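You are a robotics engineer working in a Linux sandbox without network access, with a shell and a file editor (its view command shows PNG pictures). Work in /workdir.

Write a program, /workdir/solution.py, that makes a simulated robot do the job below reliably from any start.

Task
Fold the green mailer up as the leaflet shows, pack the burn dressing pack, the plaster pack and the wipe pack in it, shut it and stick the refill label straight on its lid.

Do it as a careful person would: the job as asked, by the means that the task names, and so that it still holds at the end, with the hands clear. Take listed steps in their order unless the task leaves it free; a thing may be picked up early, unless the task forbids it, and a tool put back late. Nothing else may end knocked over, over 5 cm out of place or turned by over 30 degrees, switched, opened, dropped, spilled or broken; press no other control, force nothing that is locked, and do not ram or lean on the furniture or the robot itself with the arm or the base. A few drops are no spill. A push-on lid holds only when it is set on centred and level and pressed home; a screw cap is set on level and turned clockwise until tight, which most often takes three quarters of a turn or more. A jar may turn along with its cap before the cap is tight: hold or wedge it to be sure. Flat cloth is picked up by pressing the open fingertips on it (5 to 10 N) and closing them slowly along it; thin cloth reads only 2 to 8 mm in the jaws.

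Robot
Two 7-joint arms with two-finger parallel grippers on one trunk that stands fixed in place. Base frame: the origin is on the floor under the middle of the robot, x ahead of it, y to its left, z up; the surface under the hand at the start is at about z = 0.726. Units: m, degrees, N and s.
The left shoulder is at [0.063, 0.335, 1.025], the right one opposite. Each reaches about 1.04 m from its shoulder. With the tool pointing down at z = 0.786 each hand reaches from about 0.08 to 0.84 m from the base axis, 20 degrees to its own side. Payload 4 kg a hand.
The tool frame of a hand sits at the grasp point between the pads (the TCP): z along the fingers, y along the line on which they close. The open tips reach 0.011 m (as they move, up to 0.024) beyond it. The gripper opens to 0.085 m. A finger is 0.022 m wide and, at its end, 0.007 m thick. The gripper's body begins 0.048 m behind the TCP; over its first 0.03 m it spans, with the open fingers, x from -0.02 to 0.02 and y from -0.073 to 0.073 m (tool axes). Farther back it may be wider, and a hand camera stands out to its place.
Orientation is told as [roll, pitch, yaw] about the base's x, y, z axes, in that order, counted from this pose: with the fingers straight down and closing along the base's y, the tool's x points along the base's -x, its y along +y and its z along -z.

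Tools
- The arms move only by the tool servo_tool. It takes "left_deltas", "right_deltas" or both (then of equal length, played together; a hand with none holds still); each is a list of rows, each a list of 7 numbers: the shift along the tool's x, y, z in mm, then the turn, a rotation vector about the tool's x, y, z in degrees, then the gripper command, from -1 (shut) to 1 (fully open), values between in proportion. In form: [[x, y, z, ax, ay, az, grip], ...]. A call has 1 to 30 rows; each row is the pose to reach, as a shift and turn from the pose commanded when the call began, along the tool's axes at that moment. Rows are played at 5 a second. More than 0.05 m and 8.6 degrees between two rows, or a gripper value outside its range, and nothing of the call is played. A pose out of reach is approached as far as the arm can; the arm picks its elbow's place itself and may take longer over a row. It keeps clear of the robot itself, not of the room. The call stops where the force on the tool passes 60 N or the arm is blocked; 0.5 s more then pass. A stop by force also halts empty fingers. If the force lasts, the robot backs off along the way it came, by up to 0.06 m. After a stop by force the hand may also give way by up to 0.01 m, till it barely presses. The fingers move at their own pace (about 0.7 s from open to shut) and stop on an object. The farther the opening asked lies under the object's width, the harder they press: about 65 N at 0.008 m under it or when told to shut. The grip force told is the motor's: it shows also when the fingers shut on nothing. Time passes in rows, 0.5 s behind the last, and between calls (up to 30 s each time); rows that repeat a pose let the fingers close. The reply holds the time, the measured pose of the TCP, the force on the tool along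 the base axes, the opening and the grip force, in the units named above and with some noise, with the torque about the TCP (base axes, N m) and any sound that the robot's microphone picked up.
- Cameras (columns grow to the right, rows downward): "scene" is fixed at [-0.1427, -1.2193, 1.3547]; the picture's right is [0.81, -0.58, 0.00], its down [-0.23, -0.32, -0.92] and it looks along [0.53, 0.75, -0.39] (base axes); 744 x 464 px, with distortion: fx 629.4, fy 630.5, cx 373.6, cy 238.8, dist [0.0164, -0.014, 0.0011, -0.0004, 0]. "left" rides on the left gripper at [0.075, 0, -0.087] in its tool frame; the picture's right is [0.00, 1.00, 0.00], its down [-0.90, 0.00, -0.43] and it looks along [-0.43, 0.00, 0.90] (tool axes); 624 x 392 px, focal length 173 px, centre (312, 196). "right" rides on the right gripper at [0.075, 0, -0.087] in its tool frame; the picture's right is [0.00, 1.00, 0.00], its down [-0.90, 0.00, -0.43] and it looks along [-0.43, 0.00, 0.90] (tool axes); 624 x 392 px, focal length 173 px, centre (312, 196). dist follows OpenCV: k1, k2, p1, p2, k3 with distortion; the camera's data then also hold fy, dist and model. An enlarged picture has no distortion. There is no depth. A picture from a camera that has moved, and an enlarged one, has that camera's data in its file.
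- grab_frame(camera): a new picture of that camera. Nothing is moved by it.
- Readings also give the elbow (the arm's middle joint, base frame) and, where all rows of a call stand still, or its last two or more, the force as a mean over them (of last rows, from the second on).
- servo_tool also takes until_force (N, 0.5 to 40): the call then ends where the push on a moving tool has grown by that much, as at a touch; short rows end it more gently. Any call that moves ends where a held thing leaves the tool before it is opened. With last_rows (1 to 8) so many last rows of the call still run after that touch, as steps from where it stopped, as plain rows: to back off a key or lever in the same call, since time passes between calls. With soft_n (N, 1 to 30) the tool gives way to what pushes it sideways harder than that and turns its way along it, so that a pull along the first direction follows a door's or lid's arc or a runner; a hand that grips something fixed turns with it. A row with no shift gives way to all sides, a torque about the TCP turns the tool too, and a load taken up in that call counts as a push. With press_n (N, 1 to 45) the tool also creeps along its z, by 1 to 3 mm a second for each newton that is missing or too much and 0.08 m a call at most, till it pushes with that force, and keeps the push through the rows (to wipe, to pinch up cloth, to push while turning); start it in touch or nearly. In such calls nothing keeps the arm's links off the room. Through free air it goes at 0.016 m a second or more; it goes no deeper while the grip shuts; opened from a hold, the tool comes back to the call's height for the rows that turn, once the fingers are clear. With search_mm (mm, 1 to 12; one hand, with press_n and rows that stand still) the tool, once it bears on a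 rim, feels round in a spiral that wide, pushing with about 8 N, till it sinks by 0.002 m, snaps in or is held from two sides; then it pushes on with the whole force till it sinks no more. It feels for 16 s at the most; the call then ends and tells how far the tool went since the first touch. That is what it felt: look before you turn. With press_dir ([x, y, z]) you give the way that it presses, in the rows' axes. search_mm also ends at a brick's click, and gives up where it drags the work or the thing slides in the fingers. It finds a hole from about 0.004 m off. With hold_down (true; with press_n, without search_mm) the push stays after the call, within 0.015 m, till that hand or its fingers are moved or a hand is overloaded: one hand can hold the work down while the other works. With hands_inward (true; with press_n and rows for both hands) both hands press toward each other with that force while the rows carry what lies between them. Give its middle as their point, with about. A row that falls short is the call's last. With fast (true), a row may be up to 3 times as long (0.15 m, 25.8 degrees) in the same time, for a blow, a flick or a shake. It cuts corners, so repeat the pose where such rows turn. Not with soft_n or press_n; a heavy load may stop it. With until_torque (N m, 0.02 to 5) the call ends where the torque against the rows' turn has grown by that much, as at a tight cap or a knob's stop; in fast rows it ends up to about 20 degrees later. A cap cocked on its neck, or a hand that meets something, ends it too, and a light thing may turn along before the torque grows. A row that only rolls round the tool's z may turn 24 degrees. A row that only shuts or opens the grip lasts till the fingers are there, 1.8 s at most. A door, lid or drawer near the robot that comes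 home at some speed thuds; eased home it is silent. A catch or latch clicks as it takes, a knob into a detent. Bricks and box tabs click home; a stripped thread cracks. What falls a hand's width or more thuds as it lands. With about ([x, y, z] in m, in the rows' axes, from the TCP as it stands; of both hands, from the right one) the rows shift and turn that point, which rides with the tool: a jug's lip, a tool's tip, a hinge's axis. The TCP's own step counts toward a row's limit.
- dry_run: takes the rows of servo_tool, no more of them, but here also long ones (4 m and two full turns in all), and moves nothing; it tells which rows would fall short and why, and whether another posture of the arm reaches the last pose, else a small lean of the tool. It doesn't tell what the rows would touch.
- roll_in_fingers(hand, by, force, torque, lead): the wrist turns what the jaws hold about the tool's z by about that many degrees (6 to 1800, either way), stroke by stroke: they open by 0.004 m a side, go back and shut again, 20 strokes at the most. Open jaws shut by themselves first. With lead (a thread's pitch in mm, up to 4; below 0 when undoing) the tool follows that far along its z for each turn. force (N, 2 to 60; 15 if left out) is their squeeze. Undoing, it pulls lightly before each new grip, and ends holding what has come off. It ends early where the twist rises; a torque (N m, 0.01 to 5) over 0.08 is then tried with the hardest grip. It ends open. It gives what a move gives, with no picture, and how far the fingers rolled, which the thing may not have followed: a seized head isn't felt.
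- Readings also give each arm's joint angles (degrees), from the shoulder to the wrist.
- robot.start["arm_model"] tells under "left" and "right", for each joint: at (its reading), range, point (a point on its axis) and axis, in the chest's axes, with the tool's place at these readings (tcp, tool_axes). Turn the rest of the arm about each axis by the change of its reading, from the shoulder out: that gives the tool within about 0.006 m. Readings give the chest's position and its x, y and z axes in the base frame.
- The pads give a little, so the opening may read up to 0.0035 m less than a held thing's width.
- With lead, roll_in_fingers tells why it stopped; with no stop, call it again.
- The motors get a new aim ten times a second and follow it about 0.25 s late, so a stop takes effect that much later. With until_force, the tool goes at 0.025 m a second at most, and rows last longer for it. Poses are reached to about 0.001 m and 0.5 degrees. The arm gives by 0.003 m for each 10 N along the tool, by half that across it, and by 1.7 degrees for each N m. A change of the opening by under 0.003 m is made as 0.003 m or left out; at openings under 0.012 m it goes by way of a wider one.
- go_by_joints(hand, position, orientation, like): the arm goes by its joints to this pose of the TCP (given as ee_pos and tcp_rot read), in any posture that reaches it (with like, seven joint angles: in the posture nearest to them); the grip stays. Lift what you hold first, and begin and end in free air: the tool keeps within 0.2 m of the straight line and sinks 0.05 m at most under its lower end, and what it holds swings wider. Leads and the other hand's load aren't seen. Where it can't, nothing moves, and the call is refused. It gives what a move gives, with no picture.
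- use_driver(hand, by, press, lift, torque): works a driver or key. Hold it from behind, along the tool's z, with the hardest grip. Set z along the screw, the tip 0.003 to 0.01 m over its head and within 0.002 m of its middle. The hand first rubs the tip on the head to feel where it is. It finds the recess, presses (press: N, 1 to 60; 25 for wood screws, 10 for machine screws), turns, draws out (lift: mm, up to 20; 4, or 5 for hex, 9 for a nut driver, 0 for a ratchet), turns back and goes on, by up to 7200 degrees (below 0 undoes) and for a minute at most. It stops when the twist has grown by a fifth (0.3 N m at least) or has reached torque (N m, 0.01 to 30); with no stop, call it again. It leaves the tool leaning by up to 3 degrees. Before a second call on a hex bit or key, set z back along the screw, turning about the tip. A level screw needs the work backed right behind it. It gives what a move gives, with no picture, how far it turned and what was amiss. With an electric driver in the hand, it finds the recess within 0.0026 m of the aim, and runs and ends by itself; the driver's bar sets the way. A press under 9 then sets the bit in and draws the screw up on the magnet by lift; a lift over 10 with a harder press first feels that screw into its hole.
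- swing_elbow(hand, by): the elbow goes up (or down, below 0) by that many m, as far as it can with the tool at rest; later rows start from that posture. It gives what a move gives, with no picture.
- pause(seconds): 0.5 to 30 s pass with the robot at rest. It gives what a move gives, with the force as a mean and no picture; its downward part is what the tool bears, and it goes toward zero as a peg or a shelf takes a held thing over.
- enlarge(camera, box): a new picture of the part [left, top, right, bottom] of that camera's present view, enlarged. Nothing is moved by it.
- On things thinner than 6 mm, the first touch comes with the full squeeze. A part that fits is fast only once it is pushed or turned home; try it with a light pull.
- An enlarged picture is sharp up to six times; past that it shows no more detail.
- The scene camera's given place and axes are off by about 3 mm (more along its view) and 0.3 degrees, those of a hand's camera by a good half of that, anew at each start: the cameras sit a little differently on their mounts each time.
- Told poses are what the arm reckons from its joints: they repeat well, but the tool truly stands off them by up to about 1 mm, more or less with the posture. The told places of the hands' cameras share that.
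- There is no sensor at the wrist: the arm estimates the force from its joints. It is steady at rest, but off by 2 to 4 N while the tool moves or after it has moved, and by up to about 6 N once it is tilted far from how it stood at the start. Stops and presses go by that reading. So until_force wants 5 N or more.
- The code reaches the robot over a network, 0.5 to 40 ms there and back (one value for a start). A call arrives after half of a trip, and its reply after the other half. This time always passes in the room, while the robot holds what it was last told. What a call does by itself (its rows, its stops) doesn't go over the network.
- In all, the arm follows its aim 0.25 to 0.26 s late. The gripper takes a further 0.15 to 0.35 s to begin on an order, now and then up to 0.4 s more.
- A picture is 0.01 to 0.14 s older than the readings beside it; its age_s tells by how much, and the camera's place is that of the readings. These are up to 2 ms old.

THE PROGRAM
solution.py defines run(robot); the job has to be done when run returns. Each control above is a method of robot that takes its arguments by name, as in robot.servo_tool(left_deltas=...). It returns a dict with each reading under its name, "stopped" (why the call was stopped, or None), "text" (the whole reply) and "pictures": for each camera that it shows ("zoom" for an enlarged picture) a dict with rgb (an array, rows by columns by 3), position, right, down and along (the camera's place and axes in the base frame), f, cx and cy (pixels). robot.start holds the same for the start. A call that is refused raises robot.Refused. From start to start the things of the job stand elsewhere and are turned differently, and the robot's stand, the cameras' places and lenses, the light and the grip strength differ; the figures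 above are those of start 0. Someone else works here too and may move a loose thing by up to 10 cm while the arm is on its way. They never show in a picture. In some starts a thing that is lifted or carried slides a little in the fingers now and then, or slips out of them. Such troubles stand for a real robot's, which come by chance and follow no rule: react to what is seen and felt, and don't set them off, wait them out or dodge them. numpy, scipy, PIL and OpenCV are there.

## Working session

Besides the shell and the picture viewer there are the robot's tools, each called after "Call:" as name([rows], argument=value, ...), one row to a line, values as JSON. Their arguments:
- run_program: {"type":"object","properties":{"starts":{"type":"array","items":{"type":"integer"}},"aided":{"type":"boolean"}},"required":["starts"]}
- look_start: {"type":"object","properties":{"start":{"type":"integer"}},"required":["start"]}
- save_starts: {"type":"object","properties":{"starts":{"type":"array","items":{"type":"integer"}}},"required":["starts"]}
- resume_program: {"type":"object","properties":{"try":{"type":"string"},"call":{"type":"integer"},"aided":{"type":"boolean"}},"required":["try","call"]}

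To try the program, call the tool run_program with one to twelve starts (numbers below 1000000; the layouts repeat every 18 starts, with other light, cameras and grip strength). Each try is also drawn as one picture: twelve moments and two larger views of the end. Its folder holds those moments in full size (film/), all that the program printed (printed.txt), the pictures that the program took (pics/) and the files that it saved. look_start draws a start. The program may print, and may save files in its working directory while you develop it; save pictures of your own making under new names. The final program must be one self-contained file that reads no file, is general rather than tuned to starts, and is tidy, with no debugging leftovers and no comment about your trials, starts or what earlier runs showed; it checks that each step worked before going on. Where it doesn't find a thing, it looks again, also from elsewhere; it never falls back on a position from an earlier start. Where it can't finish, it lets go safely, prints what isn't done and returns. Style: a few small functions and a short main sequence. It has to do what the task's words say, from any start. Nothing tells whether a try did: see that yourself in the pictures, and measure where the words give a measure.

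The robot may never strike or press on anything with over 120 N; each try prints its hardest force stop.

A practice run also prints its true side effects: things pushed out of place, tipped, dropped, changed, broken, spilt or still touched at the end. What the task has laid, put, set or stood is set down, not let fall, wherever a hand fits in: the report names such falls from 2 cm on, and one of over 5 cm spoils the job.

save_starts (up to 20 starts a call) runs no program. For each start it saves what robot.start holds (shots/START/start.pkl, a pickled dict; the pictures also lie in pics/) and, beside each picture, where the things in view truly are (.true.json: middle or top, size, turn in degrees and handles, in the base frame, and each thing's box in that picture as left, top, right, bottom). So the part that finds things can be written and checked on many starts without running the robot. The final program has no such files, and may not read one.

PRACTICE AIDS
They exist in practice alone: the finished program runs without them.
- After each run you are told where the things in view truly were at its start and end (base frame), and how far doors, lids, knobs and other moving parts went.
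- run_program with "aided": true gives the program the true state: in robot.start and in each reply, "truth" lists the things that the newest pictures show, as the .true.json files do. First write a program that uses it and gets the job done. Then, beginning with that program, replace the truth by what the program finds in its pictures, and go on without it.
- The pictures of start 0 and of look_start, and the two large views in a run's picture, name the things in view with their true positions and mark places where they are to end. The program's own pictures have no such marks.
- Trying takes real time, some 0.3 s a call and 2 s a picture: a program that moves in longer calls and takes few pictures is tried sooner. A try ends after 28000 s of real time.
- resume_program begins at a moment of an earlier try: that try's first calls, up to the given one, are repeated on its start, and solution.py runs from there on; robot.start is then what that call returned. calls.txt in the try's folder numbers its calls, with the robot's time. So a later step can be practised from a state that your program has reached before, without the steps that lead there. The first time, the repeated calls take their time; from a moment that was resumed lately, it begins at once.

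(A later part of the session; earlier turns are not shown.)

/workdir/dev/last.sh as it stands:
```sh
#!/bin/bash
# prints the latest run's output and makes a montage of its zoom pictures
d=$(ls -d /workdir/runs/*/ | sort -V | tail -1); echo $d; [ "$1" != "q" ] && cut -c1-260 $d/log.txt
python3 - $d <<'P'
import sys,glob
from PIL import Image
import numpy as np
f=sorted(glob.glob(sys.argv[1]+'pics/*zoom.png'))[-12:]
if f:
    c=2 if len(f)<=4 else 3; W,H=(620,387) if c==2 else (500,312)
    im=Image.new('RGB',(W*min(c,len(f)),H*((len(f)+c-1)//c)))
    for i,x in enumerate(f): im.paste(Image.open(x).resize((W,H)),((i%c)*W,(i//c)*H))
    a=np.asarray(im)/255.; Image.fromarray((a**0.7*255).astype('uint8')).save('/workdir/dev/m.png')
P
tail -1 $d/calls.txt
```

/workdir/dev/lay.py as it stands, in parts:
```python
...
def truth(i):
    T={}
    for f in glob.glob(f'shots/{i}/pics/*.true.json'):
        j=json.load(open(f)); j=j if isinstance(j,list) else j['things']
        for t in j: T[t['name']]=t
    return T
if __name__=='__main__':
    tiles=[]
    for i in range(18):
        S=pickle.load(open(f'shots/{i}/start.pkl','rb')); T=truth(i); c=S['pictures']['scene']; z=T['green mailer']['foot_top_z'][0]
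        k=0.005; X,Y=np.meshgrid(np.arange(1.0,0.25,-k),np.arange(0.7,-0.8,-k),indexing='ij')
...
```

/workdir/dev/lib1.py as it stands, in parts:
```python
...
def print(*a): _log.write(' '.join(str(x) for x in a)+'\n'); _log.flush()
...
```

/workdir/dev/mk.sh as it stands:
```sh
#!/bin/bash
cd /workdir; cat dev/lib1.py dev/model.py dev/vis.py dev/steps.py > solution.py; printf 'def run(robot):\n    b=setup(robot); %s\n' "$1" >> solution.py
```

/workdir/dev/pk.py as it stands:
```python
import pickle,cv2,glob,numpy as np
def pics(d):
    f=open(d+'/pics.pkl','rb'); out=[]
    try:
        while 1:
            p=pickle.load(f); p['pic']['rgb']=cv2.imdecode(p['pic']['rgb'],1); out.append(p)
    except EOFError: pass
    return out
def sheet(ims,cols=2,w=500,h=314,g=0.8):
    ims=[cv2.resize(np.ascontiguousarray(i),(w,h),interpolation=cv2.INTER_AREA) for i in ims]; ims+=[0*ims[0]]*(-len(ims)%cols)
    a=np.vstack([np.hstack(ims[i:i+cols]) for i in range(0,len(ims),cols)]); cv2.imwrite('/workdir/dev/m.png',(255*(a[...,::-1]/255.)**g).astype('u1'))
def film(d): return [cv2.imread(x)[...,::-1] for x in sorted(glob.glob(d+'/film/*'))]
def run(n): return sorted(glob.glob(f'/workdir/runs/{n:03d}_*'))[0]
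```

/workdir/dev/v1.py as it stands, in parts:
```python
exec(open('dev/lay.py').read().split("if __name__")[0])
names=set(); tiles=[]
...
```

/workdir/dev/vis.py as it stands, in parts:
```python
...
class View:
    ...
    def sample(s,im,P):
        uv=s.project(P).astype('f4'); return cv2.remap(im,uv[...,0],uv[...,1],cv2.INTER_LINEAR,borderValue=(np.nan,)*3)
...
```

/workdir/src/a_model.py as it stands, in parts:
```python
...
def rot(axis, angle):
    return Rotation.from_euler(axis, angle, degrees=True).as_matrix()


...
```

Call:
run_program(starts=[12], aided=true)

```text
start 12: the program ran to its end; ended at 58 s after 66 calls; force stops 0; side effects: refill label is still touched; picture: runs/043_start12/film.png
truly, at the start (base frame, m): green mailer middle [0.617, 0.078, 0.726], turned -88.0 degrees; burn dressing pack middle [0.692, -0.373, 0.737], turned 144.0 degrees; green mailer inside top [0.621, 0.078, 0.728], turned -88.0 degrees; plaster pack middle [0.741, -0.306, 0.737], turned 142.0 degrees; wipe pack middle [0.642, -0.442, 0.737], turned 146.0 degrees; refill label middle [0.638, 0.397, 0.8], turned -102.0 degrees; green mailer right inner wall middle [0.624, -0.13, 0.726], turned to 0.0 degrees (shut 90.0, open 0.0); green mailer right front ear middle [0.527, -0.047, 0.726], turned to -0.0 degrees (shut 90.0, open 0.0); green mailer right wall top middle [0.623, -0.092, 0.726], turned to 0.0 degrees (shut 90.0, open 0.0); green mailer left front ear middle [0.519, 0.198, 0.726], turned to -0.0 degrees (shut 90.0, open 0.0); green mailer front wall middle [0.522, 0.075, 0.726], turned to 0.0 degrees (shut 90.0, open 0.0); green mailer right outer wall middle [0.621, -0.055, 0.726], turned to 0.0 degrees (shut 90.0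, open 0.0); refill tray middle [0.692, -0.373, 0.732], turned 144.0 degrees; green mailer left outer wall middle [0.613, 0.211, 0.726], turned to 0.0 degrees (shut 90.0, open 0.0); green mailer left wall top middle [0.612, 0.249, 0.726], turned to 0.0 degrees (shut 90.0, open 0.0); green mailer left inner wall middle [0.611, 0.286, 0.726], turned to 0.0 degrees (shut 90.0, open 0.0)
truly, at the end (base frame, m): green mailer middle [0.617, 0.078, 0.726], turned -88.0 degrees; burn dressing pack middle [0.692, -0.373, 0.737], turned 144.0 degrees; green mailer inside top [0.621, 0.078, 0.728], turned -88.0 degrees; plaster pack middle [0.741, -0.306, 0.737], turned 142.0 degrees; wipe pack middle [0.642, -0.442, 0.737], turned 146.0 degrees; refill label middle [0.638, 0.397, 0.804], turned -102.0 degrees; label feeder middle [0.672, 0.39, 0.762], turned -102.0 degrees; green mailer left inner wall middle [0.611, 0.286, 0.726], turned to 0.0 degrees (shut 90.0, open 0.0); green mailer left wall top middle [0.612, 0.249, 0.726], turned to 0.0 degrees (shut 90.0, open 0.0); green mailer left outer wall middle [0.613, 0.211, 0.726], turned to 0.0 degrees (shut 90.0, open 0.0); green mailer left front ear middle [0.519, 0.198, 0.726], turned to -0.0 degrees (shut 90.0, open 0.0); green mailer left back ear middle [0.708, 0.204, 0.726], turned to 0.0 degrees (shut 90.0, open 0.0); green mailer left lid wing middle [0.805, 0.197, 0.726], turned to 0.0 degrees (shut 90.0, open 0.0); green mailer front wall middle [0.522, 0.075, 0.726], turned to 0.0 degrees (shut 90.0, open 0.0); green mailer back wall middle [0.713, 0.081, 0.726], turned to -0.0 degrees (shut 90.0, open 0.0); green mailer lid middle [0.808, 0.084, 0.726], turned to -0.0 degrees (shut 90.0, open 0.0)
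truly, parts that move: green mailer right inner wall turns from 90 (shut) to 0 (open) degrees: 0 at the start, 0 to 0 on the way, 0 at the end; green mailer right front ear turns from 90 (shut) to 0 (open) degrees: -0 at the start, -0 to -0 on the way, -0 at the end; green mailer right wall top turns from 90 (shut) to 0 (open) degrees: 0 at the start, 0 to 0 on the way, 0 at the end; green mailer left front ear turns from 90 (shut) to 0 (open) degrees: -0 at the start, -0 to -0 on the way, -0 at the end; green mailer front wall turns from 90 (shut) to 0 (open) degrees: 0 at the start, 0 to 0 on the way, 0 at the end; green mailer right outer wall turns from 90 (shut) to 0 (open) degrees: 0 at the start, 0 to 0 on the way, 0 at the end; green mailer left outer wall turns from 90 (shut) to 0 (open) degrees: 0 at the start, 0 to 0 on the way, 0 at the end; green mailer left wall top turns from 90 (shut) to 0 (open) degrees: 0 at the start, 0 to 0 on the way, 0 at the end
```

```bash
cd /workdir && dev/last.sh | sed 's/box\[[^]]*\]//'
```

```text
/workdir/runs/043_start12/
4 test/prepare:320 t7 L[-44,343,400]F[-2,0,-1]g85.1/0 q[-10,16,3,74,-4,76,14]  
5 test/prepare:320 t14 R[-39,367,184]F[1,0,1]g85.1/0 q[51,74,-23,66,-12,-50,115]  
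6 run/test:686 t18 R[-9,297,76]F[2,0,2]g23.7/0  
7 test/go:688 t21 R[-9,297,76]F[3,0,3]g0.5/63   label[638,397,801,-102,0]
     [-35,30,1] [-35,-30,1] [0,0,0] [0.11 0.67 0.52] [0.799, 0.802]
11 test/go:688 t24 R[-47,305,76]F[9,-2,2]g0.5/63   label[600,402,801,-104,0] feeder[636,393,762,-104,0]
     [-80,30,1] [-73,-32,1] [0,0,-1] [0.14 0.78 0.13] [0.799, 0.802]
15 test/go:688 t29 R[-9,300,76]F[-6,2,3]g0.5/63   label[638,400,801,-102,0] feeder[674,393,762,-102,0]
     [-27,30,1] [-35,-27,1] [0,0,1] [0.21 0.45 0.24] [0.799, 0.802]
19 test/go:688 t31 R[-10,299,77]F[6,5,-4]g0.5/63   label[637,399,801,-102,0] feeder[673,391,762,-102,0]
     [-35,30,7] [-36,-29,2] [-1,1,1] [0.4  0.55 0.9 ] [0.799, 0.803]
23 test/go:688 t33 R[-10,299,74]F[0,4,2]g0.5/63   label[637,399,800,-102,0]
     [-35,30,0] [-36,-29,-1] [0,0,0] [0.21 0.69 0.67] [0.798, 0.801]
28 test/go:688 t35 R[-10,299,77]F[2,5,0]g0.5/63   label[637,398,801,-102,0]
     [-35,30,7] [-36,-29,2] [-1,0,0] [-0.15  0.81  0.67] [0.799, 0.803]
32 test/go:688 t38 R[-10,299,74]F[0,2,3]g0.5/63   label[637,398,800,-102,2] feeder[673,390,762,-102,0]
     [-35,30,-1] [-36,-29,-1] [0,0,0] [-0.05  0.47  0.67] [0.798, 0.802]
37 test/go:688 t40 R[-9,298,82]F[1,0,2]g0.5/63   label[638,397,804,-102,5]
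     [-35,30,7] [-35,-30,7] [0,0,0] [0.27 0.42 0.31] [0.8, 0.808]
41 test/go:688 t44 R[-8,298,73]F[4,4,4]g0.5/63   label[639,397,799,-102,3]
     [-35,30,-2] [-34,-30,-2] [0,0,0] [0.03 0.74 0.13] [0.796, 0.802]
46 test/go:688 t46 R[-9,297,82]F[3,1,2]g0.5/63   label[638,396,804,-102,5]
     [-35,30,7] [-35,-30,7] [0,0,0] [0.14 0.55 0.27] [0.8, 0.808]
50 test/go:688 t50 R[-9,299,78]F[0,0,10]g0.5/63   label[638,398,804,-102,6]
     [-34,30,-3] [-36,-28,3] [0,2,0] [-0.38  1.6   0.26] [0.799, 0.808]
55 test/go:688 t52 R[-9,297,82]F[1,2,2]g0.5/63   label[638,396,804,-102,6]
     [-35,30,7] [-35,-30,7] [0,0,0] [0.23 0.51 0.08] [0.8, 0.808]
59 test/go:688 t55 R[-9,297,83]F[1,2,4]g0.5/62   label[638,396,807,-102,10] feeder[672,390,762,-102,0]
     [-34,30,9] [-35,-30,8] [0,0,0] [-0.06  0.72 -0.03] [0.8, 0.814]
63 test/go:688 t58 R[-10,299,82]F[0,4,2]g0.5/63   label[638,397,804,-102,8]
     [-35,30,7] [-36,-29,7] [0,0,0] [0.14 0.49 0.17] [0.8, 0.808]
66 57.8 s grab_frame
```

```bash
cd /workdir && python3 -c "
exec(open('dev/pk.py').read())
z=lambda n:[cv2.imread(x)[...,::-1] for x in sorted(glob.glob(run(n)+'/pics/*zoom.png'))]
sheet(z(42)[1:]+z(43)[1:3],2,620,387)"
```

```text
(no output)
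```

View /workdir/dev/m.png

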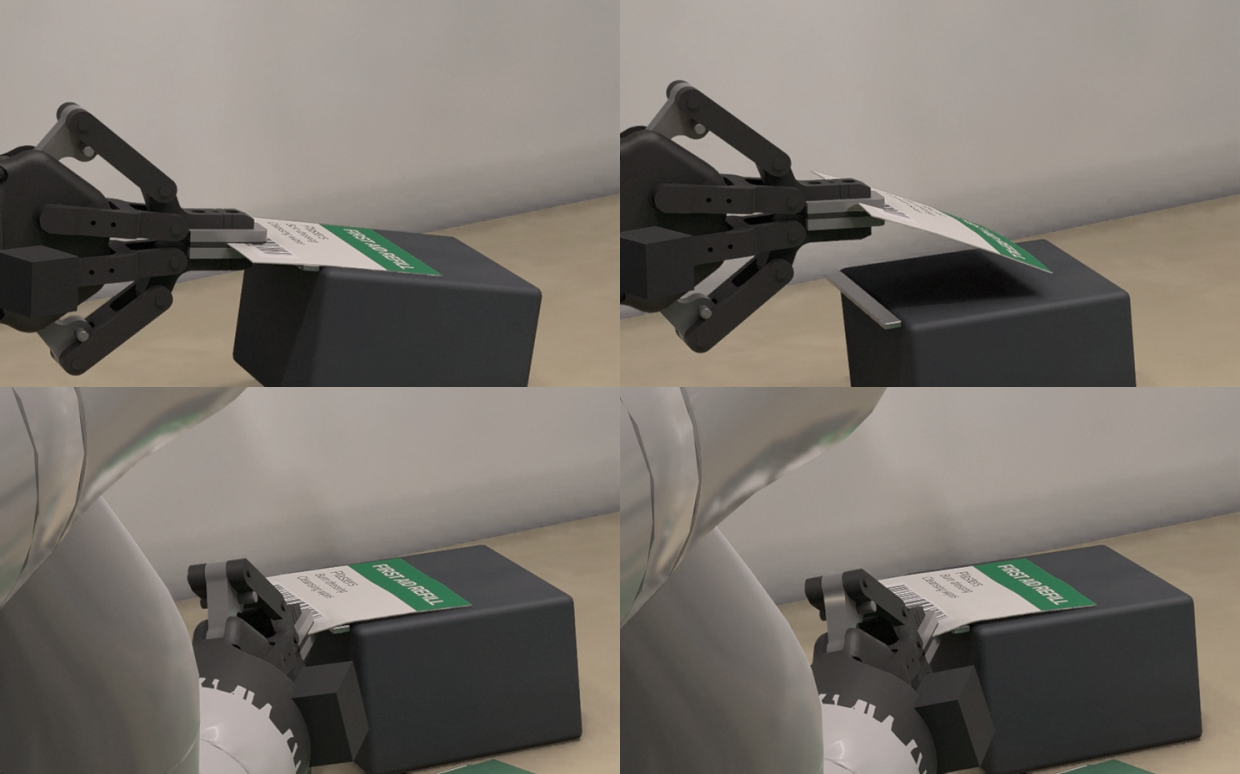

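```bash
cd /workdir && cat > dev/v2.py <<'E'
exec(open('dev/lay.py').read().split("if __name__")[0]); exec(open('dev/vis.py').read())
im=np.full((700,900,3),255,'u1'); px=lambda a,b:(int(450+a*200),int(350-b*200))
for k in np.arange(-2,2.1,.5): cv2.line(im,px(k,-2),px(k,2),(200,200,200) if k else (0,0,0)); cv2.line(im,px(-3,k),px(3,k),(200,200,200) if k else (0,0,0))
prof={}
for i in range(18):
    S=pickle.load(open(f'shots/{i}/start.pkl','rb')); T=truth(i)
    for h in H:
      V=View(S['pictures'][h])
      for n,c in (('burn dressing pack',(255,0,0)),('plaster pack',(255,150,0)),('wipe pack',(0,0,255)),('refill label',(0,220,0)),('green mailer',(0,90,60))):
        if n not in T: continue
        t=T[n]; L,W=A(t['size'][:2])*1000; x,y=np.meshgrid(np.linspace(-.45,.45,30)*L,np.linspace(-.8,.8,33)*W)
        P=np.stack([x,y,0*x],-1)@rot('z',t['yaw']).T+[t['centre'][0]*1000,t['centre'][1]*1000,t['foot_top_z'][1]*1000]
        v=V.sample(V.col,P)
        if np.isnan(v).any() or np.percentile(v[7:26,:,2],10)<-1.7 or np.linalg.norm(P[16,15]-V.eye)>580: continue
        m=np.median(v,1); j=8 if 'label' in n else 10
        if np.linalg.norm(m[j,:2]-[-.1,.2])<np.linalg.norm(m[32-j,:2]-[-.1,.2]): m=m[::-1]
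        cv2.circle(im,px(*m[j,:2]),4,c,-1); cv2.putText(im,str(i),px(*m[j,:2]),0,.35,c)
        if 'pack' in n: cv2.circle(im,px(*m[31,:2]),2,(90,90,90),-1); prof.setdefault(n,[]).append(np.c_[np.linalg.norm((m-m[31])[:,:2],axis=1)/np.linalg.norm((m[j]-m[31])[:2]),m[:,2]-m[31,2]])
        if 'label' in n: prof.setdefault(n,[]).append(np.c_[np.linalg.norm((m-m[18])[:,:2],axis=1)/np.linalg.norm((m[j]-m[18])[:2]),m[:,2]])
for n,p in prof.items(): print(n,len(p),np.round(np.median(p,0)[4:29,0]*10).astype(int).tolist(),'L',np.round(np.percentile(A(p)[:,18:25,1].mean(1),[0,20,50,100]),2))
Image.fromarray(im).save('dev/m.png')
E
python3 dev/v2.py
```

```text
burn dressing pack 16 [1, 3, 8, 12, 15, 13, 10, 8, 9, 12, 13, 11, 7, 2, 1, 0, 0, 0, 0, 0, 0, 0, 0, 0, 0] L [0.04 0.22 0.32 0.46]
plaster pack 18 [6, 9, 15, 17, 15, 13, 10, 8, 9, 13, 14, 12, 8, 3, 1, 1, 1, 1, 1, 1, 1, 1, 0, 0, 0] L [0.07 0.14 0.24 0.89]
wipe pack 16 [1, 2, 7, 10, 12, 12, 10, 8, 8, 10, 11, 10, 6, 2, 1, 1, 0, 0, 0, 1, 1, 1, 1, 0, 0] L [-1.2   0.17  0.26  1.4 ]
refill label 12 [3, 6, 15, 16, 10, 7, 14, 12, 3, 0, 0, 0, 0, 0, 0, 0, 0, 0, 0, 0, 0, 0, 1, 2, 3] L [0.01 0.16 0.32 0.43]
```

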